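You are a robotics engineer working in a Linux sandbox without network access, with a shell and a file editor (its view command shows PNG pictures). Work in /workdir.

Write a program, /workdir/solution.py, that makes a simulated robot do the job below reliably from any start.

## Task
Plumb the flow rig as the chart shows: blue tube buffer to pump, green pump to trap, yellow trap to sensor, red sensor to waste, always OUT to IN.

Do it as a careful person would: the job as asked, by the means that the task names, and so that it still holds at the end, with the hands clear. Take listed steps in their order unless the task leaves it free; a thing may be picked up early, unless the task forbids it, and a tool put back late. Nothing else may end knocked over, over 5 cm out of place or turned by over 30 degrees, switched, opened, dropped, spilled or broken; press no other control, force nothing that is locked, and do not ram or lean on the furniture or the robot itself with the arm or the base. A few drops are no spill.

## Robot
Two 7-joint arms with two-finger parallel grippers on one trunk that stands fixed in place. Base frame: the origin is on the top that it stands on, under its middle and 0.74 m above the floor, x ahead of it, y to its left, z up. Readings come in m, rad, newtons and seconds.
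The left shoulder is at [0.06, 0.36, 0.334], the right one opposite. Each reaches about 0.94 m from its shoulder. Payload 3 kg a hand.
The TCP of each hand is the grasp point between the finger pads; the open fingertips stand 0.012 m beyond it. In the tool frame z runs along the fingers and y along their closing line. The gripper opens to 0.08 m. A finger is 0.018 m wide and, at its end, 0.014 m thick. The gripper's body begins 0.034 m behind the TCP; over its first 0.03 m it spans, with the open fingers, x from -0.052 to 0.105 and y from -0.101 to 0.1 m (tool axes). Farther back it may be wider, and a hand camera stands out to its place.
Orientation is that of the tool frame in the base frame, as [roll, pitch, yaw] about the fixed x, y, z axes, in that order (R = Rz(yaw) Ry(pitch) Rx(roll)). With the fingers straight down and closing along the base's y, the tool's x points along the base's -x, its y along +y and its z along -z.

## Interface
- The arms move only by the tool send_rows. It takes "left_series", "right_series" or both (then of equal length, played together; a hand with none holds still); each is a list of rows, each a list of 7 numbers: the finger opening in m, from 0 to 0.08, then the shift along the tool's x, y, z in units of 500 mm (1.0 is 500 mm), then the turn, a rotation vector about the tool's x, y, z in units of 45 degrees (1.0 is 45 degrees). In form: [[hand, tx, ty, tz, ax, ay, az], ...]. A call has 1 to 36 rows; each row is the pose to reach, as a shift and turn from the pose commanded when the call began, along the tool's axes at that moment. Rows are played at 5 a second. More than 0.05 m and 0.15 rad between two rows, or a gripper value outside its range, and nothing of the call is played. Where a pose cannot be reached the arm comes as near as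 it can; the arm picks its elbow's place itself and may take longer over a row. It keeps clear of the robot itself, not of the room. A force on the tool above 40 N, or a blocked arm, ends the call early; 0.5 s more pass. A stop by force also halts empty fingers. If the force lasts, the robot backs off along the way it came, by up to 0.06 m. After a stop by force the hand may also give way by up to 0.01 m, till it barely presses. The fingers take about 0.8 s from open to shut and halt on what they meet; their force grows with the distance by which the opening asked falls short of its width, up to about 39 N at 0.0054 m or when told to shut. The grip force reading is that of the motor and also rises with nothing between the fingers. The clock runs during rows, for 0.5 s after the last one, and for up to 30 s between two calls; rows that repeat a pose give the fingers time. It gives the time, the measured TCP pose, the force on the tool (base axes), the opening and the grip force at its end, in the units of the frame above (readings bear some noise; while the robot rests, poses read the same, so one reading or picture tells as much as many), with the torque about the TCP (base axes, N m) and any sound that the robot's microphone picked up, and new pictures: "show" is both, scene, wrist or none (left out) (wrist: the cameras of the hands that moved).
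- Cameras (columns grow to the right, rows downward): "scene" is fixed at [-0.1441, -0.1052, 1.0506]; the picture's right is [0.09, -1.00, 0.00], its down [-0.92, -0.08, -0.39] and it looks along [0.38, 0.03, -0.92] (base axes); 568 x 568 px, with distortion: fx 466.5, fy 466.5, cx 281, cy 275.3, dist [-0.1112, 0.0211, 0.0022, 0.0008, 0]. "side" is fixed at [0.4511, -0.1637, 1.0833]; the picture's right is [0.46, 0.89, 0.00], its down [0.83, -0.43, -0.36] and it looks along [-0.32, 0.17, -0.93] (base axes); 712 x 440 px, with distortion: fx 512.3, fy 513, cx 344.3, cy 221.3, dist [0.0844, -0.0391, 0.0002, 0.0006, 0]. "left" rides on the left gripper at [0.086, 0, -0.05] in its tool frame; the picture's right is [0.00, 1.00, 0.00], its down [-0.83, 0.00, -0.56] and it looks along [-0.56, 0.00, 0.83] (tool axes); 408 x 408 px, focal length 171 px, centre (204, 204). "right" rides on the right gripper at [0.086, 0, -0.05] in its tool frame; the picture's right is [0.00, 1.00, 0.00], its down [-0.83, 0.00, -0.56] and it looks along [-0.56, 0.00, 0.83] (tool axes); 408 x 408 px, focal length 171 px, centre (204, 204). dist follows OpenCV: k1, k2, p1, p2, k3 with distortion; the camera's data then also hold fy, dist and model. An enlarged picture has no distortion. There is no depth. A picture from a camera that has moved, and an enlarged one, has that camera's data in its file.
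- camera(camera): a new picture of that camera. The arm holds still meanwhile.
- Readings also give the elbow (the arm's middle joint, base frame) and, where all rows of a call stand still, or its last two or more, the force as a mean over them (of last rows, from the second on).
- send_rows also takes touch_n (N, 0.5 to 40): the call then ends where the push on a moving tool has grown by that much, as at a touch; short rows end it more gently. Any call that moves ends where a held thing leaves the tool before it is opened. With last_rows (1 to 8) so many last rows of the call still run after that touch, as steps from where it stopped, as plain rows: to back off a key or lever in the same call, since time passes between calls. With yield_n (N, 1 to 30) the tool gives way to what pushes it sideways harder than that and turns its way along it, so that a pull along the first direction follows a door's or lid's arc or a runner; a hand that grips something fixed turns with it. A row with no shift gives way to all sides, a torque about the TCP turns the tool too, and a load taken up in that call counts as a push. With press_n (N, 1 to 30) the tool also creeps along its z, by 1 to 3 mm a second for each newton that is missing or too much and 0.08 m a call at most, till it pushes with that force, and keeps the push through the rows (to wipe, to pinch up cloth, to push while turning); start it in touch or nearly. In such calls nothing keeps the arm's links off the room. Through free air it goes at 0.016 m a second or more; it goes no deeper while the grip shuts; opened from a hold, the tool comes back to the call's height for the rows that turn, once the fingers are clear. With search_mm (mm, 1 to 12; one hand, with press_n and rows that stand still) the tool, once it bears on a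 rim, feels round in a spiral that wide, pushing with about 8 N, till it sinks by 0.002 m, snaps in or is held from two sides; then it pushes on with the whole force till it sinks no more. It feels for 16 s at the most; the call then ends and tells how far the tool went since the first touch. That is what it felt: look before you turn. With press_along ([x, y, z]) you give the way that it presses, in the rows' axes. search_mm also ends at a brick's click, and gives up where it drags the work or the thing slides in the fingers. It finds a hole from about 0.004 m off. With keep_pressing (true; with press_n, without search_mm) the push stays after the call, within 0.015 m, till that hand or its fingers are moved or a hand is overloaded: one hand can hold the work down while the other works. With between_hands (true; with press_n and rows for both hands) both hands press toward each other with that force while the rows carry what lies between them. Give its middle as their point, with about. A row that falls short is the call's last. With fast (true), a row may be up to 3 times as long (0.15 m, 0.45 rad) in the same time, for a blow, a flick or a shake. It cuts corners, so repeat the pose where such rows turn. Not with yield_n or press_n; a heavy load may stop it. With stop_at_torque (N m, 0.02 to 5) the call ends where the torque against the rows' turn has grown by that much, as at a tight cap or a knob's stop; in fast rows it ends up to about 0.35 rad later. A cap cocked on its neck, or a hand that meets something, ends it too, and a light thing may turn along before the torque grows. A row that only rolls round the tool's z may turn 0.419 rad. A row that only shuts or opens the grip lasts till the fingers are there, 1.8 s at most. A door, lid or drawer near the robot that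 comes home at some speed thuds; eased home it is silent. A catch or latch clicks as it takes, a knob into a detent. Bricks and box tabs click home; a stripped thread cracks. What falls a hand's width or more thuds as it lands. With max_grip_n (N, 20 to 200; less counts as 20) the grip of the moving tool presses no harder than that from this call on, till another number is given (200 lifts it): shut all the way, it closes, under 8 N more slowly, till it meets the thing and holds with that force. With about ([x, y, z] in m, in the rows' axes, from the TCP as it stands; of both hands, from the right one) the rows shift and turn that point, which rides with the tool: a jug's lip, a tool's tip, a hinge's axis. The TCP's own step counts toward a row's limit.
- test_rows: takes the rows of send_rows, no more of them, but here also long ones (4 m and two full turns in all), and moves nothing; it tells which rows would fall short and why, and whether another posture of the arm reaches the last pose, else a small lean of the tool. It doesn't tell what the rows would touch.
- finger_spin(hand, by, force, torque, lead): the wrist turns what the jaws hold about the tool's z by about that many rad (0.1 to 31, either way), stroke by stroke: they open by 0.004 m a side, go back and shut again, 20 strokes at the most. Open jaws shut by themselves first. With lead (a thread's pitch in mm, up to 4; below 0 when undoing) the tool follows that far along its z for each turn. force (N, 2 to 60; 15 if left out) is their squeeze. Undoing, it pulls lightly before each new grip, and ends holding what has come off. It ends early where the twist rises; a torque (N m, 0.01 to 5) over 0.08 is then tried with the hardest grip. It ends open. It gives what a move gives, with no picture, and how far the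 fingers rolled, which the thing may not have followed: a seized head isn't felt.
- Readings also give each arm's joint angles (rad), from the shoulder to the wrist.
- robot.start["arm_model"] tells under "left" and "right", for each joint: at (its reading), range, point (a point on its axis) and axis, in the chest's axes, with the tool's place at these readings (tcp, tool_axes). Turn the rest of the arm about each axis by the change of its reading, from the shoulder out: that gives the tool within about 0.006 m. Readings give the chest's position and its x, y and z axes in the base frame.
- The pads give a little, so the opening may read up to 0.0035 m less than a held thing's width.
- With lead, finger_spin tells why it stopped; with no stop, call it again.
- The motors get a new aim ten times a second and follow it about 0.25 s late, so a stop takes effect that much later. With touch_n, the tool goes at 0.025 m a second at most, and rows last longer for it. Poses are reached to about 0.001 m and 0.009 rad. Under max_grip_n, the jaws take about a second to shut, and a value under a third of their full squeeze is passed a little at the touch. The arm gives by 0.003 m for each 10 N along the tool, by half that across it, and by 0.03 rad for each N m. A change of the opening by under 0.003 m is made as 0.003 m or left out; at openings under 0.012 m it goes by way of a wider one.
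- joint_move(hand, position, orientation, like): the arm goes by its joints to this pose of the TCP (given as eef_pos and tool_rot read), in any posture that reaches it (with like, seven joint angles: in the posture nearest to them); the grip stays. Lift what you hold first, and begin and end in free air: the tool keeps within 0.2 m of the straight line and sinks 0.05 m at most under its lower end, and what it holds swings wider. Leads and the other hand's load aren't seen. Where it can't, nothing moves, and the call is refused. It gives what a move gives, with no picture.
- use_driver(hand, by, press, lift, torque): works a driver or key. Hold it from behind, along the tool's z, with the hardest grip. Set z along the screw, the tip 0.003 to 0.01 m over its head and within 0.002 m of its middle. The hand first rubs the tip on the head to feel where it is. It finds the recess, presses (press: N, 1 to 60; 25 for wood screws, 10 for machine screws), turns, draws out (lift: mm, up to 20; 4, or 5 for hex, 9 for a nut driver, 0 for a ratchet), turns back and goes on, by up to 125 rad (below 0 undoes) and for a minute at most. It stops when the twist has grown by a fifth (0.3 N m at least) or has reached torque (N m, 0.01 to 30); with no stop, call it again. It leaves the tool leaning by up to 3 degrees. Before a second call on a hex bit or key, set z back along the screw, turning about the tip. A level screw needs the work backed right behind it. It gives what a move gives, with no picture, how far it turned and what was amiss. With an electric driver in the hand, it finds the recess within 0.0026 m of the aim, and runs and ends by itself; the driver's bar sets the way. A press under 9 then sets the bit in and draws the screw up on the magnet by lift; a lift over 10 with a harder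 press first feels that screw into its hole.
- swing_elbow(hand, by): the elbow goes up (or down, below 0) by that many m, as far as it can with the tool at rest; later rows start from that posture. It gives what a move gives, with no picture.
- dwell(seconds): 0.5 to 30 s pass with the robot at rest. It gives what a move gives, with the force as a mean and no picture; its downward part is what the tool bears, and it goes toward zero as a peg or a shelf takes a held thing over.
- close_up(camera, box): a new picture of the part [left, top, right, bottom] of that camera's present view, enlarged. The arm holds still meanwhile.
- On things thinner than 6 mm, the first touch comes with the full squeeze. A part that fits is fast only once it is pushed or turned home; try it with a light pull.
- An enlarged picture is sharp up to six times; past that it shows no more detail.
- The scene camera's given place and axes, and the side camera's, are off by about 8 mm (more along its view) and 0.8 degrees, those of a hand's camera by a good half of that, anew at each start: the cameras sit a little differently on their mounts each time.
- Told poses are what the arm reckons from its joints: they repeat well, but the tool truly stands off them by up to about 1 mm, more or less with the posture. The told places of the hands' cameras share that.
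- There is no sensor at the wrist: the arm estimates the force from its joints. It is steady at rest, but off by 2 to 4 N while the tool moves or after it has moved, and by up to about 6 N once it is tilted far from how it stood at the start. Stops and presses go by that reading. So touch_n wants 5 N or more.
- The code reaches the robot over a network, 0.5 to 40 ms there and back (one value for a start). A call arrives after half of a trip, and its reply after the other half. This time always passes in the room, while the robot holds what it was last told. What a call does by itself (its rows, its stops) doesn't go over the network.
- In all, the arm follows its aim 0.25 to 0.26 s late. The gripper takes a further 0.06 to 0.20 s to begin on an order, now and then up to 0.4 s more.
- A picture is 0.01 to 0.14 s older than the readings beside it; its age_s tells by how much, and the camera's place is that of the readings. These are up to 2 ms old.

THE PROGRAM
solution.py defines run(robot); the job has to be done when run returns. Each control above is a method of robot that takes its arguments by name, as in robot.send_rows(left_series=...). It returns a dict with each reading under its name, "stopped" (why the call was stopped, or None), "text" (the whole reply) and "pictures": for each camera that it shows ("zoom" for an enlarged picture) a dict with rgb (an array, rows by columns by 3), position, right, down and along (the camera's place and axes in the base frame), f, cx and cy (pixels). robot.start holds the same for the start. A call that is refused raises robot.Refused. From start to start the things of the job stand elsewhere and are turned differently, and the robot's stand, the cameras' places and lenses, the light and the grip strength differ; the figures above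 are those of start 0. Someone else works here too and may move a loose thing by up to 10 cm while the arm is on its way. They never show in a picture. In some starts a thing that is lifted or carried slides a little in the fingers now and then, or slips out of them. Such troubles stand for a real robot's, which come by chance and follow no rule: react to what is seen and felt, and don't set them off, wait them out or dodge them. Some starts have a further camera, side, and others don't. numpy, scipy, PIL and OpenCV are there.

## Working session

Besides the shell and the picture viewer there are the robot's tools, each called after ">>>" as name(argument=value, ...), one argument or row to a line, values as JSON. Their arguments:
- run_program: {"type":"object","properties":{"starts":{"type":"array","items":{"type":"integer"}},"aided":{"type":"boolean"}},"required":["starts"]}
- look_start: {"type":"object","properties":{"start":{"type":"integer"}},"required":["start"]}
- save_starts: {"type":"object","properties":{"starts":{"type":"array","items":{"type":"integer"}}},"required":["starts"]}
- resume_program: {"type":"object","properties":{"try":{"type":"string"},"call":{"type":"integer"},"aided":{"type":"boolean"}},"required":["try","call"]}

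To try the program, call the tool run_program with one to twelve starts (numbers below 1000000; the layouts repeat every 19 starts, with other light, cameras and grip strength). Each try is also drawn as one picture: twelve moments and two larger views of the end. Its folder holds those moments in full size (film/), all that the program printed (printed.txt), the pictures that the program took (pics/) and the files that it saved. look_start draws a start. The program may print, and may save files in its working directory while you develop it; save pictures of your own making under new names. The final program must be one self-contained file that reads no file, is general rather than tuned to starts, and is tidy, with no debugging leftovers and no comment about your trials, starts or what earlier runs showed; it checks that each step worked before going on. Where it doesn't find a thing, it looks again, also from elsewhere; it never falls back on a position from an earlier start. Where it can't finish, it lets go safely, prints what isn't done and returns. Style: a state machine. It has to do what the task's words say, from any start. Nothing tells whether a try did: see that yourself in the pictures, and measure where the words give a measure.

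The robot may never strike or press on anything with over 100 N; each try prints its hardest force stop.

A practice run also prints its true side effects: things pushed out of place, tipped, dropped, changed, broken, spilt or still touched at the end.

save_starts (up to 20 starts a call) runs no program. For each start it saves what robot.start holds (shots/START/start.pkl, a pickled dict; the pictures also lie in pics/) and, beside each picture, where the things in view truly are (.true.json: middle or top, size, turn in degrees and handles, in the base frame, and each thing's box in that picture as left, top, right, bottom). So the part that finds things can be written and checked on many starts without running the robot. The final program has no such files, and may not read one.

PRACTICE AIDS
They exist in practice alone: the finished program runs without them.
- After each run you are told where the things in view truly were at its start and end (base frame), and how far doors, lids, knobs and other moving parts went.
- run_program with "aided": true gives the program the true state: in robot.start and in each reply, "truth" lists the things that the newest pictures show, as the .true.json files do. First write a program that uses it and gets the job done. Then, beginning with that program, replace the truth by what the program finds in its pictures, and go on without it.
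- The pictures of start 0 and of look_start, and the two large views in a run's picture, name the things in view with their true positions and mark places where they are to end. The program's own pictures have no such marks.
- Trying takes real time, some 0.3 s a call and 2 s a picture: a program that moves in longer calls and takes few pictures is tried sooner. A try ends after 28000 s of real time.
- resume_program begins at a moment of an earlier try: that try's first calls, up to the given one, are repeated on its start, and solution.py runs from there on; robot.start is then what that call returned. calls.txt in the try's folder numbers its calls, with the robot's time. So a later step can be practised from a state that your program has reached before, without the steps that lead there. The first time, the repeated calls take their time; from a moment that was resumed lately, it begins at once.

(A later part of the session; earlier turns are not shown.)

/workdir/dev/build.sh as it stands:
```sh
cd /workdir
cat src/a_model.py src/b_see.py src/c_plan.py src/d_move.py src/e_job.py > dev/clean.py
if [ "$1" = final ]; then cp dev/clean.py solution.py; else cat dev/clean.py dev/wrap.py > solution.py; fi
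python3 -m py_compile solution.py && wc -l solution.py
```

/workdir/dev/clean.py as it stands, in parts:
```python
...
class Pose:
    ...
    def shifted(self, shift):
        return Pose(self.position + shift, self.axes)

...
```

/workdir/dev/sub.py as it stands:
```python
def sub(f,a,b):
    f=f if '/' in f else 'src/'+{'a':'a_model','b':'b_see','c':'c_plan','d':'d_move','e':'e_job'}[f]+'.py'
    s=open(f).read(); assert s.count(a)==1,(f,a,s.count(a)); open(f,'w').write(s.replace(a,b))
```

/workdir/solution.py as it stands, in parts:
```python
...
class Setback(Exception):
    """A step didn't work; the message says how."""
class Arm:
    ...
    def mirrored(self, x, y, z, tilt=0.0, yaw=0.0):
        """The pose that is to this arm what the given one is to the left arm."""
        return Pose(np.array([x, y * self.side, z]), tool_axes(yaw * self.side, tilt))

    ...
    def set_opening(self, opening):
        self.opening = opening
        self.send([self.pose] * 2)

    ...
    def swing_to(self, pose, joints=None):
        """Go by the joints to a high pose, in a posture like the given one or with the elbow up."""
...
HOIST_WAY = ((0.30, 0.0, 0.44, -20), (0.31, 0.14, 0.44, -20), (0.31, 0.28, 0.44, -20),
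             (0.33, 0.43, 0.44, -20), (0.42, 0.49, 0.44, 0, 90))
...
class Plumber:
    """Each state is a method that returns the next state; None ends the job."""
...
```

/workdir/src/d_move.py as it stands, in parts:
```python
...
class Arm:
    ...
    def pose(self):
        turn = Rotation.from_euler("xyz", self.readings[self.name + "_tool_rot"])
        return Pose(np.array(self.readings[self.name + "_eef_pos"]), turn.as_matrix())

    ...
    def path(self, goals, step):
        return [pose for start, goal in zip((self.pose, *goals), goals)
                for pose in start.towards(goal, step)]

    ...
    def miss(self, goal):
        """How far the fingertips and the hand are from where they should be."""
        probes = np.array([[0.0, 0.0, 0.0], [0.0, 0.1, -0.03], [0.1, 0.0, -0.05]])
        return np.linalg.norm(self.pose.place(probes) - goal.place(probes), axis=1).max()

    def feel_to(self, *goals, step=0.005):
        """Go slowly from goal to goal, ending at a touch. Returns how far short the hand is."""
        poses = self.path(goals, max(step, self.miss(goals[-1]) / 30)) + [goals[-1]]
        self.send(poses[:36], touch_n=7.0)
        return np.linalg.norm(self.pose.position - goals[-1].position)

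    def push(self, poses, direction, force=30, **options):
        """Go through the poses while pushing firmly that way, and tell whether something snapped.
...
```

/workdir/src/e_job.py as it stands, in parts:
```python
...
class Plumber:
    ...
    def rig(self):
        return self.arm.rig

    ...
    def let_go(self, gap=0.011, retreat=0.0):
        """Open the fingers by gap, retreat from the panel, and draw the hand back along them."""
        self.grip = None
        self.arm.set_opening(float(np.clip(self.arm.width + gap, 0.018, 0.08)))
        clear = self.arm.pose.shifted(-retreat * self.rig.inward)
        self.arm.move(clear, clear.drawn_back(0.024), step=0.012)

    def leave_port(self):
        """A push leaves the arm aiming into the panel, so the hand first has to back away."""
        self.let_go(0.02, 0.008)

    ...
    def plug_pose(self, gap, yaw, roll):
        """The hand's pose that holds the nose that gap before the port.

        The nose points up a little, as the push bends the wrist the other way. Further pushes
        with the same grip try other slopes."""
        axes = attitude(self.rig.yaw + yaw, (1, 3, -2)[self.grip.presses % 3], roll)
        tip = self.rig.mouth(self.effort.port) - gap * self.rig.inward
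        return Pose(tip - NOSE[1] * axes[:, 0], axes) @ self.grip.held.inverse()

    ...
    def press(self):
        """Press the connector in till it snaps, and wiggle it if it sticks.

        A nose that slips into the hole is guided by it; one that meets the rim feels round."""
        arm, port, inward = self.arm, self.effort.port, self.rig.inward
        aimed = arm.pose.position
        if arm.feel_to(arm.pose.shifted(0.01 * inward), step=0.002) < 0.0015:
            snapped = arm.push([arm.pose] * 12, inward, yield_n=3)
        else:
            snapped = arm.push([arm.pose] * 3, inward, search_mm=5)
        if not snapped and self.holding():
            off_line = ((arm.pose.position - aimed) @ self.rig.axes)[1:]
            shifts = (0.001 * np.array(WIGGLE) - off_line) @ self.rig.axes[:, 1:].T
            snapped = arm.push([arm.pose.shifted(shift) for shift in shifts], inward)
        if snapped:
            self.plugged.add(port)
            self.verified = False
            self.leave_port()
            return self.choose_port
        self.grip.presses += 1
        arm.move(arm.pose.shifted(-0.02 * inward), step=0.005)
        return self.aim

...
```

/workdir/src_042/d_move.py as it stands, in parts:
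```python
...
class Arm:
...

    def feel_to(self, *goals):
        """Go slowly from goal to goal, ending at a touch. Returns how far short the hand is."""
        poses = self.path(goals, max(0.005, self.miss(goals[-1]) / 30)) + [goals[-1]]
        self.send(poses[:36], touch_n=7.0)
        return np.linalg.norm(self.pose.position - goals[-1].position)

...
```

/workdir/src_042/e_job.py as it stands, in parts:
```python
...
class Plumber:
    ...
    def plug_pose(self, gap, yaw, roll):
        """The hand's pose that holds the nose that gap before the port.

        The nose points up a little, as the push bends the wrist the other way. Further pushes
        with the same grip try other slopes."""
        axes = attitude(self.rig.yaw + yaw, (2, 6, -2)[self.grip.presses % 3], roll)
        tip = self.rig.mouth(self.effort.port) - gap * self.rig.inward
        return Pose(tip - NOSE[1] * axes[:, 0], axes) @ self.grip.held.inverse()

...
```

>>> run_program(
  starts=[2100,2102,2103,2105,2106,2107,2109,2110],
  aided=true,
)

```text
start 2100: the program ran to its end; ended at 806 s after 510 calls; force stops 0; side effects: none; picture: runs/057_start2100/film.png
truly, at the start (base frame, m): yellow tube middle [0.155, 0.105, 0.003]; yellow connector middle [0.225, 0.185, 0.007], turned -56.0 degrees; yellow connector middle [0.255, 0.145, 0.007], turned -55.0 degrees; red tube middle [0.072, 0.091, 0.005]; red connector middle [0.177, 0.071, 0.007], turned -110.0 degrees; red connector middle [0.165, 0.057, 0.007], turned -97.0 degrees; blue tube middle [0.123, -0.019, 0.003]; blue connector middle [0.221, -0.057, 0.007], turned -122.0 degrees; blue connector middle [0.195, -0.099, 0.007], turned -127.0 degrees; green tube middle [0.141, -0.197, 0.003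]; green connector middle [0.248, -0.203, 0.007], turned -106.0 degrees; green connector middle [0.234, -0.251, 0.007], turned -106.0 degrees; plumbing chart middle [0.514, 0.004, 0.133], turned -90.0 degrees
truly, at the end (base frame, m): yellow tube middle [0.155, 0.105, 0.003]; yellow connector middle [0.225, 0.185, 0.007], turned -55.0 degrees; yellow connector middle [0.255, 0.145, 0.007], turned -55.0 degrees; red tube middle [0.072, 0.091, 0.005]; red connector middle [0.176, 0.07, 0.007], turned -111.0 degrees; red connector middle [0.165, 0.057, 0.007], turned -96.0 degrees; blue tube middle [0.179, 0.126, 0.028]; blue connector middle [0.269, 0.224, 0.047], turned -90.0 degrees; blue connector middle [0.269, 0.026, 0.047], turned -90.0 degrees; green tube middle [0.141, -0.197, 0.003]; green connector middle [0.248, -0.203, 0.007], turned -106.0 degrees; green connector middle [0.234, -0.251, 0.007], turned -106.0 degrees
Not done: green tube in PUMP OUT; green tube in TRAP IN; yellow tube in TRAP OUT; yellow tube in SENSOR IN; red tube in SENSOR OUT; red tube in WASTE IN

start 2102: the program ran to its end; ended at 949 s after 606 calls; force stops 0; side effects: none; picture: runs/057_start2102/film.png
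truly, at the start (base frame, m): yellow tube middle [0.109, 0.169, 0.003]; yellow connector middle [0.215, 0.185, 0.007], turned -95.0 degrees; yellow connector middle [0.21, 0.135, 0.007], turned -95.0 degrees; red tube middle [0.14, 0.003, 0.003]; red connector middle [0.217, 0.077, 0.007], turned -60.0 degrees; red connector middle [0.242, 0.033, 0.007], turned -60.0 degrees; blue tube middle [0.079, -0.122, 0.003]; blue connector middle [0.154, -0.046, 0.007], turned -58.0 degrees; blue connector middle [0.18, -0.088, 0.007], turned -58.0 degrees; green tube middle [0.135, -0.218, 0.003]; green connector middle [0.24, -0.234, 0.007], turned -112.0 degrees; green connector middle [0.221, -0.28, 0.007], turned -112.0 degrees; plumbing chart middle [0.514, 0.0, 0.133], turned -87.0 degrees
truly, at the end (base frame, m): yellow tube middle [0.109, 0.169, 0.003]; yellow connector middle [0.215, 0.185, 0.007], turned -95.0 degrees; yellow connector middle [0.211, 0.135, 0.007], turned -96.0 degrees; red tube middle [0.16, 0.099, 0.003]; red connector middle [0.263, 0.105, 0.007], turned -104.0 degrees; red connector middle [0.259, 0.051, 0.007], turned -103.0 degrees; blue tube middle [0.179, 0.126, 0.028]; blue connector middle [0.269, 0.224, 0.047], turned -90.0 degrees; blue connector middle [0.268, 0.026, 0.048], turned -90.0 degrees; green tube middle [0.135, -0.218, 0.003]; green connector middle [0.24, -0.234, 0.007], turned -112.0 degrees; green connector middle [0.221, -0.28, 0.007], turned -112.0 degrees
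Not done: green tube in PUMP OUT; green tube in TRAP IN; yellow tube in TRAP OUT; yellow tube in SENSOR IN; red tube in SENSOR OUT; red tube in WASTE IN

start 2103: the program ran to its end; ended at 880 s after 556 calls; force stops 0; side effects: none; picture: runs/057_start2103/film.png
truly, at the start (base frame, m): yellow tube middle [0.151, 0.178, 0.003]; yellow connector middle [0.254, 0.206, 0.007], turned -88.0 degrees; yellow connector middle [0.255, 0.156, 0.007], turned -88.0 degrees; red tube middle [0.149, 0.007, 0.003]; red connector middle [0.229, 0.076, 0.007], turned -69.0 degrees; red connector middle [0.257, 0.026, 0.007], turned -66.0 degrees; blue tube middle [0.142, -0.011, 0.006]; blue connector middle [0.25, -0.016, 0.007], turned -104.0 degrees; blue connector middle [0.233, -0.063, 0.007], turned -105.0 degrees; green tube middle [0.084, -0.134, 0.003]; green connector middle [0.188, -0.158, 0.007], turned -117.0 degrees; green connector middle [0.166, -0.203, 0.007], turned -117.0 degrees; plumbing chart middle [0.528, -0.038, 0.133], turned -91.0 degrees
truly, at the end (base frame, m): yellow tube middle [0.151, 0.178, 0.003]; yellow connector middle [0.254, 0.206, 0.007], turned -88.0 degrees; yellow connector middle [0.255, 0.156, 0.007], turned -88.0 degrees; red tube middle [0.149, 0.007, 0.003]; red connector middle [0.229, 0.076, 0.007], turned -68.0 degrees; red connector middle [0.257, 0.026, 0.007], turned -67.0 degrees; blue tube middle [0.18, 0.126, 0.026]; blue connector middle [0.269, 0.224, 0.047], turned -90.0 degrees; blue connector middle [0.269, 0.026, 0.047], turned -90.0 degrees; green tube middle [0.084, -0.134, 0.003]; green connector middle [0.188, -0.158, 0.007], turned -117.0 degrees; green connector middle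 [0.166, -0.203, 0.007], turned -117.0 degrees
Not done: green tube in PUMP OUT; green tube in TRAP IN; yellow tube in TRAP OUT; yellow tube in SENSOR IN; red tube in SENSOR OUT; red tube in WASTE IN

start 2105: the program ran to its end; ended at 1055 s after 668 calls; force stops 0; side effects: none; picture: runs/057_start2105/film.png
truly, at the start (base frame, m): yellow tube middle [0.134, 0.146, 0.005]; yellow connector middle [0.229, 0.199, 0.007], turned -73.0 degrees; yellow connector middle [0.238, 0.149, 0.007], turned -74.0 degrees; red tube middle [0.099, 0.075, 0.004]; red connector middle [0.2, 0.053, 0.007], turned -118.0 degrees; red connector middle [0.185, 0.009, 0.007], turned -115.0 degrees; blue tube middle [0.121, -0.09, 0.003]; blue connector middle [0.228, -0.082, 0.007], turned -99.0 degrees; blue connector middle [0.22, -0.131, 0.007], turned -99.0 degrees; green tube middle [0.009, -0.2, 0.003]; green connector middle [0.097, -0.139, 0.007], turned -69.0 degrees; green connector middle [0.114, -0.186, 0.007], turned -69.0 degrees; plumbing chart middle [0.526, 0.012, 0.133], turned -89.0 degrees
truly, at the end (base frame, m): yellow tube middle [0.134, 0.144, 0.004]; yellow connector middle [0.225, 0.198, 0.007], turned -75.0 degrees; yellow connector middle [0.241, 0.151, 0.007], turned -73.0 degrees; red tube middle [0.111, 0.075, 0.004]; red connector middle [0.209, 0.053, 0.007], turned -118.0 degrees; red connector middle [0.209, 0.034, 0.007], turned -101.0 degrees; blue tube middle [0.179, 0.125, 0.028]; blue connector middle [0.269, 0.224, 0.048], turned -89.0 degrees; blue connector middle [0.269, 0.026, 0.047], turned -90.0 degrees; green tube middle [0.009, -0.2, 0.003]; green connector middle [0.097, -0.139, 0.007],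 turned -69.0 degrees; green connector middle [0.114, -0.186, 0.007], turned -69.0 degrees
Not done: green tube in PUMP OUT; green tube in TRAP IN; yellow tube in TRAP OUT; yellow tube in SENSOR IN; red tube in SENSOR OUT; red tube in WASTE IN

start 2106: the program ran to its end; ended at 809 s after 501 calls; force stops 0; side effects: none; picture: runs/057_start2106/film.png
truly, at the start (base frame, m): yellow tube middle [0.077, 0.197, 0.004]; yellow connector middle [0.174, 0.243, 0.007], turned -77.0 degrees; yellow connector middle [0.181, 0.2, 0.007], turned -75.0 degrees; red tube middle [0.144, 0.163, 0.003]; red connector middle [0.25, 0.175, 0.007], turned -96.0 degrees; red connector middle [0.244, 0.126, 0.007], turned -97.0 degrees; blue tube middle [0.117, 0.069, 0.003]; blue connector middle [0.223, 0.057, 0.007], turned -110.0 degrees; blue connector middle [0.206, 0.01, 0.007], turned -110.0 degrees; green tube middle [0.137, -0.192, 0.003]; green connector middle [0.243, -0.196, 0.007], turned -106.0 degrees; green connector middle [0.23, -0.244, 0.007], turned -106.0 degrees; plumbing chart middle [0.517, 0.011, 0.133], turned -86.0 degrees
truly, at the end (base frame, m): yellow tube middle [0.077, 0.197, 0.004]; yellow connector middle [0.174, 0.243, 0.007], turned -77.0 degrees; yellow connector middle [0.181, 0.2, 0.007], turned -75.0 degrees; red tube middle [0.144, 0.163, 0.003]; red connector middle [0.25, 0.175, 0.007], turned -96.0 degrees; red connector middle [0.244, 0.126, 0.007], turned -97.0 degrees; blue tube middle [0.179, 0.125, 0.027]; blue connector middle [0.269, 0.224, 0.047], turned -89.0 degrees; blue connector middle [0.269, 0.026, 0.047], turned -90.0 degrees; green tube middle [0.137, -0.192, 0.003]; green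 connector middle [0.243, -0.196, 0.007], turned -106.0 degrees; green connector middle [0.23, -0.244, 0.007], turned -106.0 degrees
Not done: green tube in PUMP OUT; green tube in TRAP IN; yellow tube in TRAP OUT; yellow tube in SENSOR IN; red tube in SENSOR OUT; red tube in WASTE IN

start 2107: the program ran to its end; ended at 994 s after 598 calls; force stops 0; side effects: none; picture: runs/057_start2107/film.png
truly, at the start (base frame, m): yellow tube middle [0.062, 0.147, 0.003]; yellow connector middle [0.135, 0.224, 0.007], turned -57.0 degrees; yellow connector middle [0.162, 0.182, 0.007], turned -57.0 degrees; red tube middle [0.157, 0.076, 0.003]; red connector middle [0.262, 0.062, 0.007], turned -111.0 degrees; red connector middle [0.244, 0.015, 0.007], turned -111.0 degrees; blue tube middle [0.154, -0.076, 0.003]; blue connector middle [0.25, -0.03, 0.007], turned -78.0 degrees; blue connector middle [0.26, -0.079, 0.007], turned -78.0 degrees; green tube middle [0.076, -0.188, 0.003]; green connector middle [0.162, -0.125, 0.007], turned -67.0 degrees; green connector middle [0.181, -0.171, 0.007], turned -67.0 degrees; plumbing chart middle [0.512, -0.054, 0.133], turned -90.0 degrees
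truly, at the end (base frame, m): yellow tube middle [0.047, 0.19, 0.003]; yellow connector middle [0.122, 0.257, 0.007], turned -60.0 degrees; yellow connector middle [0.135, 0.249, 0.007], turned -51.0 degrees; red tube middle [0.145, 0.142, 0.003]; red connector middle [0.219, 0.067, 0.007], turned -140.0 degrees; red connector middle [0.207, 0.059, 0.007], turned -137.0 degrees; blue tube middle [0.179, 0.12, 0.027]; blue connector middle [0.269, 0.224, 0.047], turned -90.0 degrees; blue connector middle [0.269, 0.026, 0.047], turned -90.0 degrees; green tube middle [0.076, -0.188, 0.003]; green connector middle [0.162, -0.125, 0.007], turned -67.0 degrees; green connector middle [0.181, -0.171, 0.007], turned -67.0 degrees
Not done: green tube in PUMP OUT; green tube in TRAP IN; yellow tube in TRAP OUT; yellow tube in SENSOR IN; red tube in SENSOR OUT; red tube in WASTE IN

start 2109: the program ran to its end; ended at 827 s after 509 calls; force stops 0; side effects: none; picture: runs/057_start2109/film.png
truly, at the start (base frame, m): yellow tube middle [0.148, 0.188, 0.003]; yellow connector middle [0.249, 0.223, 0.007], turned -84.0 degrees; yellow connector middle [0.254, 0.173, 0.007], turned -84.0 degrees; red tube middle [0.149, 0.017, 0.003]; red connector middle [0.247, 0.064, 0.007], turned -75.0 degrees; red connector middle [0.253, 0.018, 0.007], turned -75.0 degrees; blue tube middle [0.14, -0.062, 0.003]; blue connector middle [0.248, -0.047, 0.007], turned -92.0 degrees; blue connector middle [0.239, -0.093, 0.007], turned -94.0 degrees; green tube middle [0.035, -0.101, 0.004]; green connector middle [0.134, -0.059, 0.007], turned -80.0 degrees; green connector middle [0.141, -0.112, 0.007], turned -82.0 degrees; plumbing chart middle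 [0.519, 0.045, 0.133], turned -86.0 degrees
truly, at the end (base frame, m): yellow tube middle [0.148, 0.188, 0.003]; yellow connector middle [0.249, 0.223, 0.007], turned -84.0 degrees; yellow connector middle [0.254, 0.173, 0.007], turned -84.0 degrees; red tube middle [0.149, 0.017, 0.003]; red connector middle [0.247, 0.064, 0.007], turned -75.0 degrees; red connector middle [0.253, 0.018, 0.007], turned -75.0 degrees; blue tube middle [0.18, 0.124, 0.026]; blue connector middle [0.269, 0.224, 0.048], turned -90.0 degrees; blue connector middle [0.269, 0.026, 0.047], turned -91.0 degrees; green tube middle [0.064, -0.006, 0.004]; green connector middle [0.157, 0.096, 0.012], turned -56.0 degrees; green connector middle [0.149, -0.112, 0.007], turned -125.0 degrees
Not done: green tube in PUMP OUT; green tube in TRAP IN; yellow tube in TRAP OUT; yellow tube in SENSOR IN; red tube in SENSOR OUT; red tube in WASTE IN

start 2110: the program ran to its end; ended at 959 s after 617 calls; force stops 0; side effects: none; picture: runs/057_start2110/film.png
truly, at the start (base frame, m): yellow tube middle [0.069, 0.117, 0.004]; yellow connector middle [0.142, 0.193, 0.007], turned -60.0 degrees; yellow connector middle [0.17, 0.155, 0.007], turned -57.0 degrees; red tube middle [0.132, 0.077, 0.003]; red connector middle [0.232, 0.041, 0.007], turned -123.0 degrees; red connector middle [0.204, -0.001, 0.007], turned -123.0 degrees; blue tube middle [0.156, -0.051, 0.003]; blue connector middle [0.26, -0.076, 0.007], turned -117.0 degrees; blue connector middle [0.237, -0.121, 0.007], turned -117.0 degrees; green tube middle [0.113, -0.227, 0.003]; green connector middle [0.215, -0.199, 0.007], turned -88.0 degrees; green connector middle [0.217, -0.249, 0.007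], turned -88.0 degrees; plumbing chart middle [0.517, -0.031, 0.133], turned -88.0 degrees
truly, at the end (base frame, m): yellow tube middle [0.069, 0.113, 0.004]; yellow connector middle [0.151, 0.175, 0.007], turned -66.0 degrees; yellow connector middle [0.166, 0.154, 0.007], turned -57.0 degrees; red tube middle [0.132, 0.101, 0.004]; red connector middle [0.222, 0.054, 0.007], turned -121.0 degrees; red connector middle [0.228, 0.135, 0.007], turned -62.0 degrees; blue tube middle [0.18, 0.123, 0.028]; blue connector middle [0.269, 0.224, 0.047], turned -90.0 degrees; blue connector middle [0.269, 0.026, 0.047], turned -90.0 degrees; green tube middle [0.113, -0.227, 0.003]; green connector middle [0.215, -0.199, 0.007], turned -88.0 degrees; green connector middle [0.217, -0.249, 0.007], turned -88.0 degrees
Not done: green tube in PUMP OUT; green tube in TRAP IN; yellow tube in TRAP OUT; yellow tube in SENSOR IN; red tube in SENSOR OUT; red tube in WASTE IN
```

```bash
cd /workdir; cat runs/057*/cyc.txt | awk '{k=$1" "$5" "($8<1.5?"in":"rim"); n[k]++; ok[k]+=$12; if ($0 ~ /wiggle 1/) w[k]++} END {for (k in n) print k, n[k], ok[k], w[k]+0}' | sort; grep -h "first 0" runs/057*/cyc.txt | cut -c1-170; echo; head -30 runs/057_start2100/cyc.txt | cut -c1-170
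```

```text
hyb r1.0 rim 30 30 0
hyb r1.5 in 4 4 0
hyb r1.5 rim 30 27 3
hyb r2.0 rim 37 36 1
hyb r2.5 in 2 1 1
hyb r2.5 rim 27 27 0
hyb r3.0 in 1 0 0
hyb r3.0 rim 29 28 0
other r0 in 5 3 0
other r0 rim 17 16 0
s5 r1.0 rim 22 20 2
s5 r1.5 rim 16 15 0
s5 r2.0 rim 12 12 0
s5 r2.5 rim 18 18 0
s5 r3.0 rim 12 12 0
hyb BUFFER -0.007 26 r1.5 a227 short 4.8 T -3.5 first 0 19.9 [10.6  1.1  6.5] [-2.9, 8.9, -6.0] wiggle 1 off [ 1.8 -2.8 -1. ]
hyb BUFFER -0.0105 28 r3.0 a143 short 1.1 - -3.0 first 0 5.9 [ 9.5 -0.5  1.6] [-5.1, 1.2, 1.0] wiggle 0
other - 0 0 r0 a0 short 1.1 - -2.0 first 0 5.9 [ 9.4 -0.8  1.7] [-3.9, 2.3, 1.4] wiggle 0
hyb BUFFER -0.007 22 r1.5 a126 short 3.5 - -5.3 first 0 19.5 [10.2  2.3  6.2] [-4.1, 4.3, -2.2] wiggle 1 off [ 2.6 -3.2 -1.8]
hyb PUMP -0.007 13 r3.0 a21 short 4.5 T 0.3 first 0 8.5 [15.1  3.1  3.2] [-5.8, -1.0, 1.1] wiggle 0
other - 0 0 r0 a0 short 0.9 - -0.8 first 0 5.8 [12.4 -0.7  0.2] [-3.0, -0.4, 0.3] wiggle 0
hyb BUFFER -0.007 26 r2.0 a21 short 5.8 T -0.1 first 0 13.8 [12.1 -1.7  2.9] [-3.9, -0.5, -1.3] wiggle 1 off [ 0.7  1.  -0.1]
s5 BUFFER -0.007 26 r1.5 a25 short 1000.0 - -0.8 first 0 18.5 [10.5 -1.6  4.9] [-2.5, 13.0, -11.4] wiggle 0
hyb BUFFER -0.007 26 r2.5 a346 short 0.7 - -2.2 first 0 6.0 [11.8 -2.   1.4] [-3.6, 1.0, 1.0] wiggle 1 off [ 0.1  1.8 -0. ]
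s5 BUFFER -0.0105 28 r1.0 a173 short 1000.0 - -2.0 first 0 18.7 [11.2 -0.4  2.9] [-2.3, 7.9, -0.6] wiggle 1 off [ 0.8 -2.6 -1.5]
other - 0 0 r0 a0 short 7.5 T -1.7 first 0 16.1 [19.8  4.2  0.2] [-4.3, -1.1, -1.1] wiggle 0
s5 BUFFER -0.007 22 r1.0 a191 short 1000.0 - -1.4 first 0 18.6 [10.7  0.6  1.9] [-3.2, -3.8, 1.3] wiggle 1 off [ 1.1 -0.5 -0.3]
hyb BUFFER -0.007 26 r1.5 a42 short 4.8 T -1.0 first 0 13.5 [10.9 -2.5 -4.3] [-4.2, -1.7, -1.7] wiggle 1 off [-0.6  1.7  1.6]

other - 0 0 r0 a0 short 6.1 T -2.3 first 1 6.4 [15.  -0.4  1. ] [-6.2, 0.6, -1.3] off [ 1.9  0.2 -0.1]
other - 0 0 r0 a0 short 7.3 T 0.7 first 1 11.0 [13.7 -0.6  2.4] [-4.7, 0.8, 1.6] off [ 0.3 -0.2 -0.1]
hyb BUFFER -0.007 26 r1.5 a163 short 3.4 - -4.2 first 1 6.2 [15.4  0.7  0.3] [-5.1, -0.6, -0.4] off [ 1.6 -0.1  0.2]
hyb BUFFER -0.007 26 r2.0 a148 short 4.3 T -0.4 first 1 7.0 [15.6  0.9 -1. ] [-3.8, -1.0, -2.0] off [ 2.2  0.2 -0.2]
s5 BUFFER -0.007 26 r3.0 a25 short 1000.0 - -1.6 first 1 7.5 [11.3 -2.7  0.2] [-4.1, 1.1, -0.1] off [ 1.5 -0.1  0.1]
hyb BUFFER -0.0105 28 r2.5 a356 short 5.0 T -1.5 first 1 8.8 [15.2 -3.4  2.2] [-3.8, 1.4, -0.6] off [ 2.1 -0.  -0.1]
hyb BUFFER -0.0105 28 r3.0 a101 short 2.2 - -3.6 first 1 8.9 [18.4  0.  -2.3] [-5.5, -0.5, -2.0] off [ 2.6 -0.3 -0.1]
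s5 BUFFER -0.0105 28 r1.0 a167 short 1000.0 - 0.1 first 1 5.1 [14.6  0.1  1.2] [-4.9, 0.9, -0.1] off [ 1.5 -0.2 -0.8]
hyb PUMP -0.007 13 r3.0 a306 short 2.3 T -1.9 first 1 8.7 [17.5 -1.8  2.5] [-4.0, 1.6, -0.1] off [ 0.7 -0.1 -0. ]
hyb PUMP -0.007 13 r3.0 a208 short 3.7 T -2.6 first 1 7.9 [16.1  2.8  2.4] [-4.7, -0.5, -1.0] off [ 0.2  0.1 -0.3]
s5 PUMP -0.007 13 r3.0 a230 short 1000.0 - -0.1 first 1 7.0 [14.3  1.3  3.3] [-2.4, -0.1, -0.7] off [ 1.6  0.  -0.1]
hyb BUFFER -0.007 26 r3.0 a85 short 5.4 T -1.7 first 1 8.7 [15.2 -1.6 -1.6] [-5.3, -0.4, -0.1] off [ 0.9 -0.1  0.2]
hyb BUFFER -0.007 26 r2.0 a319 short 4.1 T 0.3 first 1 5.8 [15.8 -1.2  1.7] [-5.2, 0.6, -0.9] off [ 1.6 -0.5 -0.4]
s5 BUFFER -0.007 26 r2.0 a23 short 1000.0 - 0.0 first 1 7.6 [13.9 -2.4  0.5] [-4.6, -0.6, -0.4] off [ 2.  -0.6 -0.3]
hyb BUFFER -0.007 22 r1.0 a191 short 3.1 T -1.4 first 1 6.6 [14.5  0.   1. ] [-3.8, 0.3, -0.7] off [ 1.7 -0.4 -0.4]
hyb BUFFER -0.007 22 r3.0 a226 short 7.0 T -0.9 first 1 7.3 [12.8  2.   3.1] [-4.5, -0.4, -1.2] off [ 2.7 -0.5 -0.8]
s5 BUFFER -0.007 22 r2.5 a327 short 1000.0 - 0.4 first 1 6.4 [14.3 -2.1  2.3] [-5.1, -0.3, -0.1] off [ 2.9 -0.3 -0.4]
hyb PUMP -0.0105 22 r2.5 a232 short 5.9 T -1.1 first 1 7.7 [14.3  1.7  3.1] [-2.8, 1.4, 0.6] off [ 0.9 -0.3 -0.4]
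hyb PUMP -0.0105 22 r2.5 a89 short 1.7 - -3.2 first 1 7.3 [17.9 -0.6 -1.4] [-6.0, -0.5, 0.6] off [ 1.5 -0.2 -0.1]
s5 PUMP -0.0105 22 r1.0 a162 short 1000.0 - 0.4 first 1 5.1 [16.   1.5  1.2] [-5.7, -0.5, -0.7] off [ 1.7 -0.2 -0.4]
hyb BUFFER -0.007 26 r2.0 a230 short 2.2 - -3.2 first 1 10.1 [15.9  0.6  2.3] [-4.8, -1.8, 0.4] off [ 3.  -0.3 -0.4]
hyb BUFFER -0.007 26 r3.0 a214 short 4.4 T -0.7 first 1 7.9 [15.5  2.2  2.5] [-4.6, 0.0, 0.9] off [ 1.3 -0.3 -0.6]
s5 BUFFER -0.007 26 r1.0 a4 short 1000.0 - 0.7 first 1 4.5 [15.1 -1.4  0.8] [-5.3, -0.4, -0.8] off [ 2.1  0.2 -0.4]
hyb BUFFER -0.0105 28 r3.0 a114 short 2.8 - -3.1 first 1 6.0 [15.2  0.6  0. ] [-5.3, 0.4, -0.8] off [1.6 0.3 0.1]
hyb BUFFER -0.0105 28 r1.0 a209 short 2.8 - -3.8 first 1 6.2 [15.5  0.6  1.5] [-4.6, 0.2, -1.3] off [ 2.1 -0.1  0.4]
s5 BUFFER -0.0105 28 r1.0 a96 short 1000.0 - -0.1 first 1 5.2 [14.6 -0.6  0.8] [-4.0, -0.4, -1.3] off [ 2.5 -0.5 -0. ]
hyb PUMP -0.007 13 r3.0 a262 short 5.6 T -0.9 first 1 7.8 [14.2  0.4  4.3] [-4.3, 1.6, 0.7] off [ 1.1 -0.7 -0.4]
hyb PUMP -0.007 13 r2.0 a167 short 4.7 T -0.9 first 1 8.2 [15.1  1.8  0.8] [-3.9, 1.2, 1.4] off [ 1.5  0.5 -0.4]
s5 PUMP -0.007 13 r3.0 a58 short 1000.0 - -0.8 first 1 6.0 [15.1 -1.8 -1.3] [-6.1, 0.2, -0.8] off [ 2.  -0.4 -0.3]
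hyb BUFFER -0.007 26 r1.5 a332 short 4.3 T 1.2 first 1 6.3 [15.4 -1.4  1.3] [-4.9, 0.9, -0.1] off [ 1.6  0.  -0.3]
```

```bash
cd /workdir; cat > /tmp/e.py <<'EOF'
exec(open('dev/sub.py').read())
sub('d', '''    def feel_to(self, *goals, step=0.005):
        """Go slowly from goal to goal, ending at a touch. Returns how far short the hand is."""
        poses = self.path(goals, max(step, self.miss(goals[-1]) / 30)) + [goals[-1]]
''', '''    def feel_to(self, *goals):
        """Go slowly from goal to goal, ending at a touch. Returns how far short the hand is."""
        poses = self.path(goals, max(0.005, self.miss(goals[-1]) / 30)) + [goals[-1]]
''')
sub('e', '''        """Press the connector in till it snaps, and wiggle it if it sticks.

        A nose that slips into the hole is guided by it; one that meets the rim feels round."""
        arm, port, inward = self.arm, self.effort.port, self.rig.inward
        aimed = arm.pose.position
        if arm.feel_to(arm.pose.shifted(0.01 * inward), step=0.002) < 0.0015:
            snapped = arm.push([arm.pose] * 12, inward, yield_n=3)
        else:
            snapped = arm.push([arm.pose] * 3, inward, search_mm=5)
''', '''        """Press the connector in till it snaps, feeling for the hole.

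        If it sticks half way, it is wiggled about the line on which it was aimed."""
        arm, port, inward = self.arm, self.effort.port, self.rig.inward
        aimed = arm.pose.position
        snapped = arm.push([arm.pose] * 3, inward, search_mm=5)
''')
sub('e', '(1, 3, -2)[self.grip.presses % 3]', '(2, 6, -2)[self.grip.presses % 3]')
sub('e', '''        """A push leaves the arm aiming into the panel, so the hand first has to back away."""
        self.let_go(0.02, 0.008)''', '''        """Let go of a seated connector; the fingertips may touch the panel, so they back away."""
        self.let_go(0.02, 0.008)''')
EOF
python3 /tmp/e.py; sh dev/build.sh; python3 dev/sum.py 056_start2101 | cut -c1-220 | head -150
```

```text
2001 solution.py

#40 y:TRAPO r v11 c(166,234,6 h36 p0 q93) c(195,195,7 h37 p-3 q92) G(y37 t22 s-7 $1.2 plug) w11.7 STOW
#74 r:WASTI l v16
#86 r:WASTI l v20
#98 r:WASTI l v24
#114 b:BUFFO r v28 c(162,-63,7 h27 p-3 q94) c(140,-17,6 h26 p0 q94) G(y26 t-15 s-7 $1.8) w11.4 L(212,105,19 y-0 t-5)->220,105
#136 b:BUFFO r v32 c(221,106,6 h5 p0 q94) G(y5 t26 s-7 $0.3 plug) w11.4 aim36 P aim37 P aim38 L(220,166,21 y0 t26)->220,165
#179 b:BUFFO r v40 c(219,167,6 h0 p0 q94) G(y0 t26 s-7 $0.1 plug) w11.4 aim44 P <snap@201>
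#210 b:PUMPI r v46 c(181,41,6 h-60 p0 q92) G(y-30 t13 s-7 $1.1 plug) w11.4 aim50 P <snap@234>
#247 g:TRAPI l v52 c(229,-176,6 h-20 p0 q93) c(246,-129,6 h-20 p0 q92) G(y-20 t26 s-11 $1.9 plug) w11.3 L(196,-15,22 y-0 t16)->204,-15
#282 g:TRAPI r v57 c(210,-15,6 h14 p0 q94) G(y14 t13 s-7 $0.2 plug) w11.4 aim61 P <snap@306>
#312 g:PUMPO r v63 c(196,-61,6 h-60 p0 q91) G(y-20 t13 s-7 $1.7 plug) w11.7 aim67 P <snap@336>
#349 y:TRAPO r v69 c(408,-501,14 h-85 p-38 q90) c(557,-435,6 h-28 p0 q89) G(y-28 t13 s-7 $0.9 plug) w11.7 FETCH aim73 L(198,-60,19 y0 t5)->205,-60
#382 y:TRAPO r v74 c(174,-131,12 h-18 p-37 q92) c(206,-56,8 h-12 p-10 q92) G(y-12 t13 s-7 $0.0 plug) w11.6 aim78 L(189,-76,19 y-0 t15)->205,-75
#418 y:TRAPO r v80 c(200,-74,9 h-18 p-14 q92) G(y-18 t7 s-7 $0.0 plug) w11.7 aim84 P <snap@442>
#455 y:SENSI l v86 c(81,-118,12 h-102 p-38 q91) G(y-72 t-15 s-7 $1.4 plug) w11.7 aim90 P <snap@479>
#485 r:WASTI l v92
#497 r:WASTI l v96
#509 r:WASTI l v100
#525 r:WASTI l v104
#534 r:WASTI l v107
#543 r:WASTI l v110
#556 r:WASTI r v113 c(419,-415,6 h155 p0 q89) c(408,-440,7 h137 p4 q87) G(y87 t13 s-74 $12.1) w2.3 FETCH L(171,-46,18 y15 t13)->234,-43
#596 r:WASTI l v118 c(242,-25,7 h17 p-4 q90) c(232,-122,6 h-44 p0 q90) G(y26 t-0 s-100 $6.3) w2.5 L(162,-167,15 y-45 t-0)->212,-171
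#624 r:WASTI l v123 c(265,-120,6 h-32 p0 q89) c(222,-111,8 h47 p5 q85) G(y27 t13 s-16 $3.7) w11.4 L(206,-195,23 y-0 t-2)->219,-195
#652 r:WASTI l v128 c(263,-126,6 h2 p0 q94) c(222,-194,6 h6 p0 q93) G(y-24 t26 s-7 $1.0 plug) w11.8 aim132 P <snap@676>
#682 r:SENSO l v134 c(263,-130,6 h9 p0 q93) G(y12 t13 s-53 $4.5) w2.7 L(150,-136,18 y0 t13)->204,-135
#710 r:SENSO l v139 c(225,-95,6 h46 p0 q89) G(y26 t18 s-7 $2.7 plug side-5,-9) w11.3 aim143 P <snap@734> [INSPECT] [FINISH]
```

```bash
cd /workdir; cat > dev/slips.py <<'EOF'
import glob,re,sys
n=0
for f in sorted(sum([glob.glob(f'runs/{a}*/dev.txt') for a in sys.argv[1:]],[])):
    L=open(f).read().split('\n'); st=''; n+=1; last=''
    for i,l in enumerate(L):
        if l and l[0]!=' ': st=l
        if ' p [' in l: last=l
        if 'SETBACK' in l:
            s=int(f.split('start')[1].split('/')[0])
            print(f.split('/')[1],'L%d'%(s%19),st.split()[0],st.split()[1],st.split()[-1],re.sub(' +',' ',last.split(' F ')[0]),re.sub(r'stopped in row \d+ \(\w+ hand\): ','',l.strip())[8:70])
print(n)
EOF
python3 dev/slips.py 037 038 042 043 051 056
```

```text
037_start5 L5 LAY_OUT red left  #487 717.7 send l p [ 0.186 -0.2333 0.0283] [ 0.5 -14.8 0.4] the tube is caught
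037_start9 L9 STOW red left  #93 116.5 send l p [0.2711 0.049 0.3594] [-0.2 -5.2 -0.1] it found no way there; nothing moved
038_start15 L15 PRESS red left  #378 605.6 send l p [ 0.2672 -0.2221 0.0609] [ 0.7 23.3 -1.7] the force on the tool passed its limit at 40 N (the readings a
042_start16 L16 STOW red left  #134 118.2 send l p [0.2433 0.1164 0.168 ] [ 8.8 10.5 0.5] the held thing left the tool; the commanded pose is now the me
042_start4 L4 FETCH red left  #403 594.2 join l p [ 0.2521 -0.1948 0.4404] [ 0.1 -0.8 0.5] stopped (left hand): the held thing left the tool; the command
042_start6 L6 STOW red left  #95 115.3 join l p [0.2509 0.0927 0.0495] [-20.5 10.6 0.9] stopped (left hand): the force on the tool passed its limit at
042_start6 L6 CARRY blue right  #159 206.1 send r p [0.2068 0.0232 0.0761] [-1.1 10.3 -0.3] the held thing left the tool; the commanded pose is now the me
042_start68 L11 LAY_OUT yellow left  #402 557.1 send l p [ 0.181 -0.0062 0.0283] [-13.7 -15.3 -0. ] the tube is caught
042_start68 L11 LAY_OUT yellow right  #530 755.1 send r p [0.1936 0.0069 0.0279] [37.5 12.2 -0.1] the tube is caught
043_start2001 L6 CARRY blue right  #130 170.7 send r p [0.2136 0.0375 0.076 ] [-0.1 8.1 -0. ] the held thing left the tool; the commanded pose is now the me
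043_start2003 L8 PRESS blue right  #137 196.9 send r p [0.2623 0.2237 0.0566] [ 0.7 44.1 -0.1] the arm was blocked (arm near the robot's body); the commanded
043_start2004 L9 STOW red left  #93 115.3 send l p [0.2706 0.0501 0.3599] [-0.3 -5.1 -0.1] it found no way there; nothing moved
043_start2011 L16 LAY_OUT yellow left  #485 662.2 send l p [0.1616 0.0088 0.0281] [-47.5 -28. 0.4] the tube is caught
051_start2014 L0 CARRY green right  #196 270.2 send r ['touch_n'] p [0.18 0.0896 0.0765] [43.5 26.5 0.3] the arm was blocked (arm near the robot's body); the commanded
051_start2017 L3 STOW yellow right  #58 63.1 send r p [0.1964 0.1615 0.1549] [-20.7 -21.7 1.3] the held thing left the tool; the commanded pose is now the me
051_start2025 L11 LAY_OUT yellow right  #431 606.2 send r p [ 0.1972 -0.0601 0.0181] [-0.2 24. 0. ] the arm was blocked (arm near the robot's body); the commanded
051_start2025 L11 CARRY yellow left  #466 660.6 send l p [ 0.231 -0.1549 0.0281] [ 8. 22.8 -0. ] the tube is caught
051_start2032 L18 TAKE green right  #300 463.4 send r p [ 0.2476 -0.0327 0.0234] [-7.4 26.1 0.2] the tube is caught
056_start2107 L17 PRESS green right  #278 410.5 send r p [0.2681 0.1364 0.0653] [ 0. 13.7 -0.1] the force on the tool passed its limit at 40 N (the readings a
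056_start2107 L17 PRESS yellow right  #358 532.9 send r p [0.2685 0.0841 0.0592] [-0.1 13.3 -0.7] the force on the tool passed its limit at 40 N (the readings a
056_start2107 L17 FETCH red left  #423 625.6 send l p [0.4186 0.4973 0.1585] [100.4 0.1 0.1] the held thing left the tool; the commanded pose is now the me
056_start2110 L1 CARRY blue right  #130 167.4 send r p [ 0.2307 -0.0235 0.0756] [-3.7 20.7 -0.7] the held thing left the tool; the commanded pose is now the me
056_start2110 L1 AIM red left  #462 672.1 send l p [ 0.2483 -0.2169 0.077 ] [ 3.5 18. -20.2] the held thing left the tool; the commanded pose is now the me
056_start2111 L2 PRESS green right  #266 370.0 send r p [0.2689 0.137 0.0668] [-0. 12.2 0.1] the force on the tool passed its limit at 40 N (the readings a
056_start2111 L2 PRESS yellow right  #339 482.6 send r p [0.2691 0.0852 0.0675] [ 0.2 11.6 -1.7] the force on the tool passed its limit at 40 N (the readings a
62
```

```bash
cd /workdir; cat > dev/x_drop.py <<'EOF'

_R = np.random.default_rng()
_PLAN = [(_R.choice(['stow', 'fetch']), _R.choice(['yellow', 'red']), _R.uniform(0.0, 3.6))]
_hoist = Plumber.hoist
def _hoist2(self, way):
    for plan in _PLAN:
        state, colour, u = plan
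        if self._state == state and self.effort.port.colour == colour:
            _PLAN.remove(plan)
            k = int(u); a, b = (np.array((*HOIST_WAY[i], 0)[:5], float) for i in (k, k + 1))
            mid = tuple(a + (u - k) * (b - a))
            first = list(HOIST_WAY[:k + 1]) if state == 'stow' else list(HOIST_WAY[k + 1:-1][::-1])
            _hoist(self, first)
            self.arm.swing_to(self.arm.mirrored(*mid))
            self.arm.set_opening(0.025); self.robot.dwell(seconds=1.5) if 0 else None
            r = self.robot.camera(camera='scene')
            print('DROP', state, colour, np.round(mid, 2), [np.round(t['centre'], 2).tolist() for t in r.get('truth', []) if t['name'].startswith(colour)])
            raise Setback('injected drop')
    return _hoist(self, way)
Plumber.hoist = _hoist2
EOF
sh dev/build.sh; cat dev/x_drop.py >> solution.py
```

```text
2001 solution.py
```

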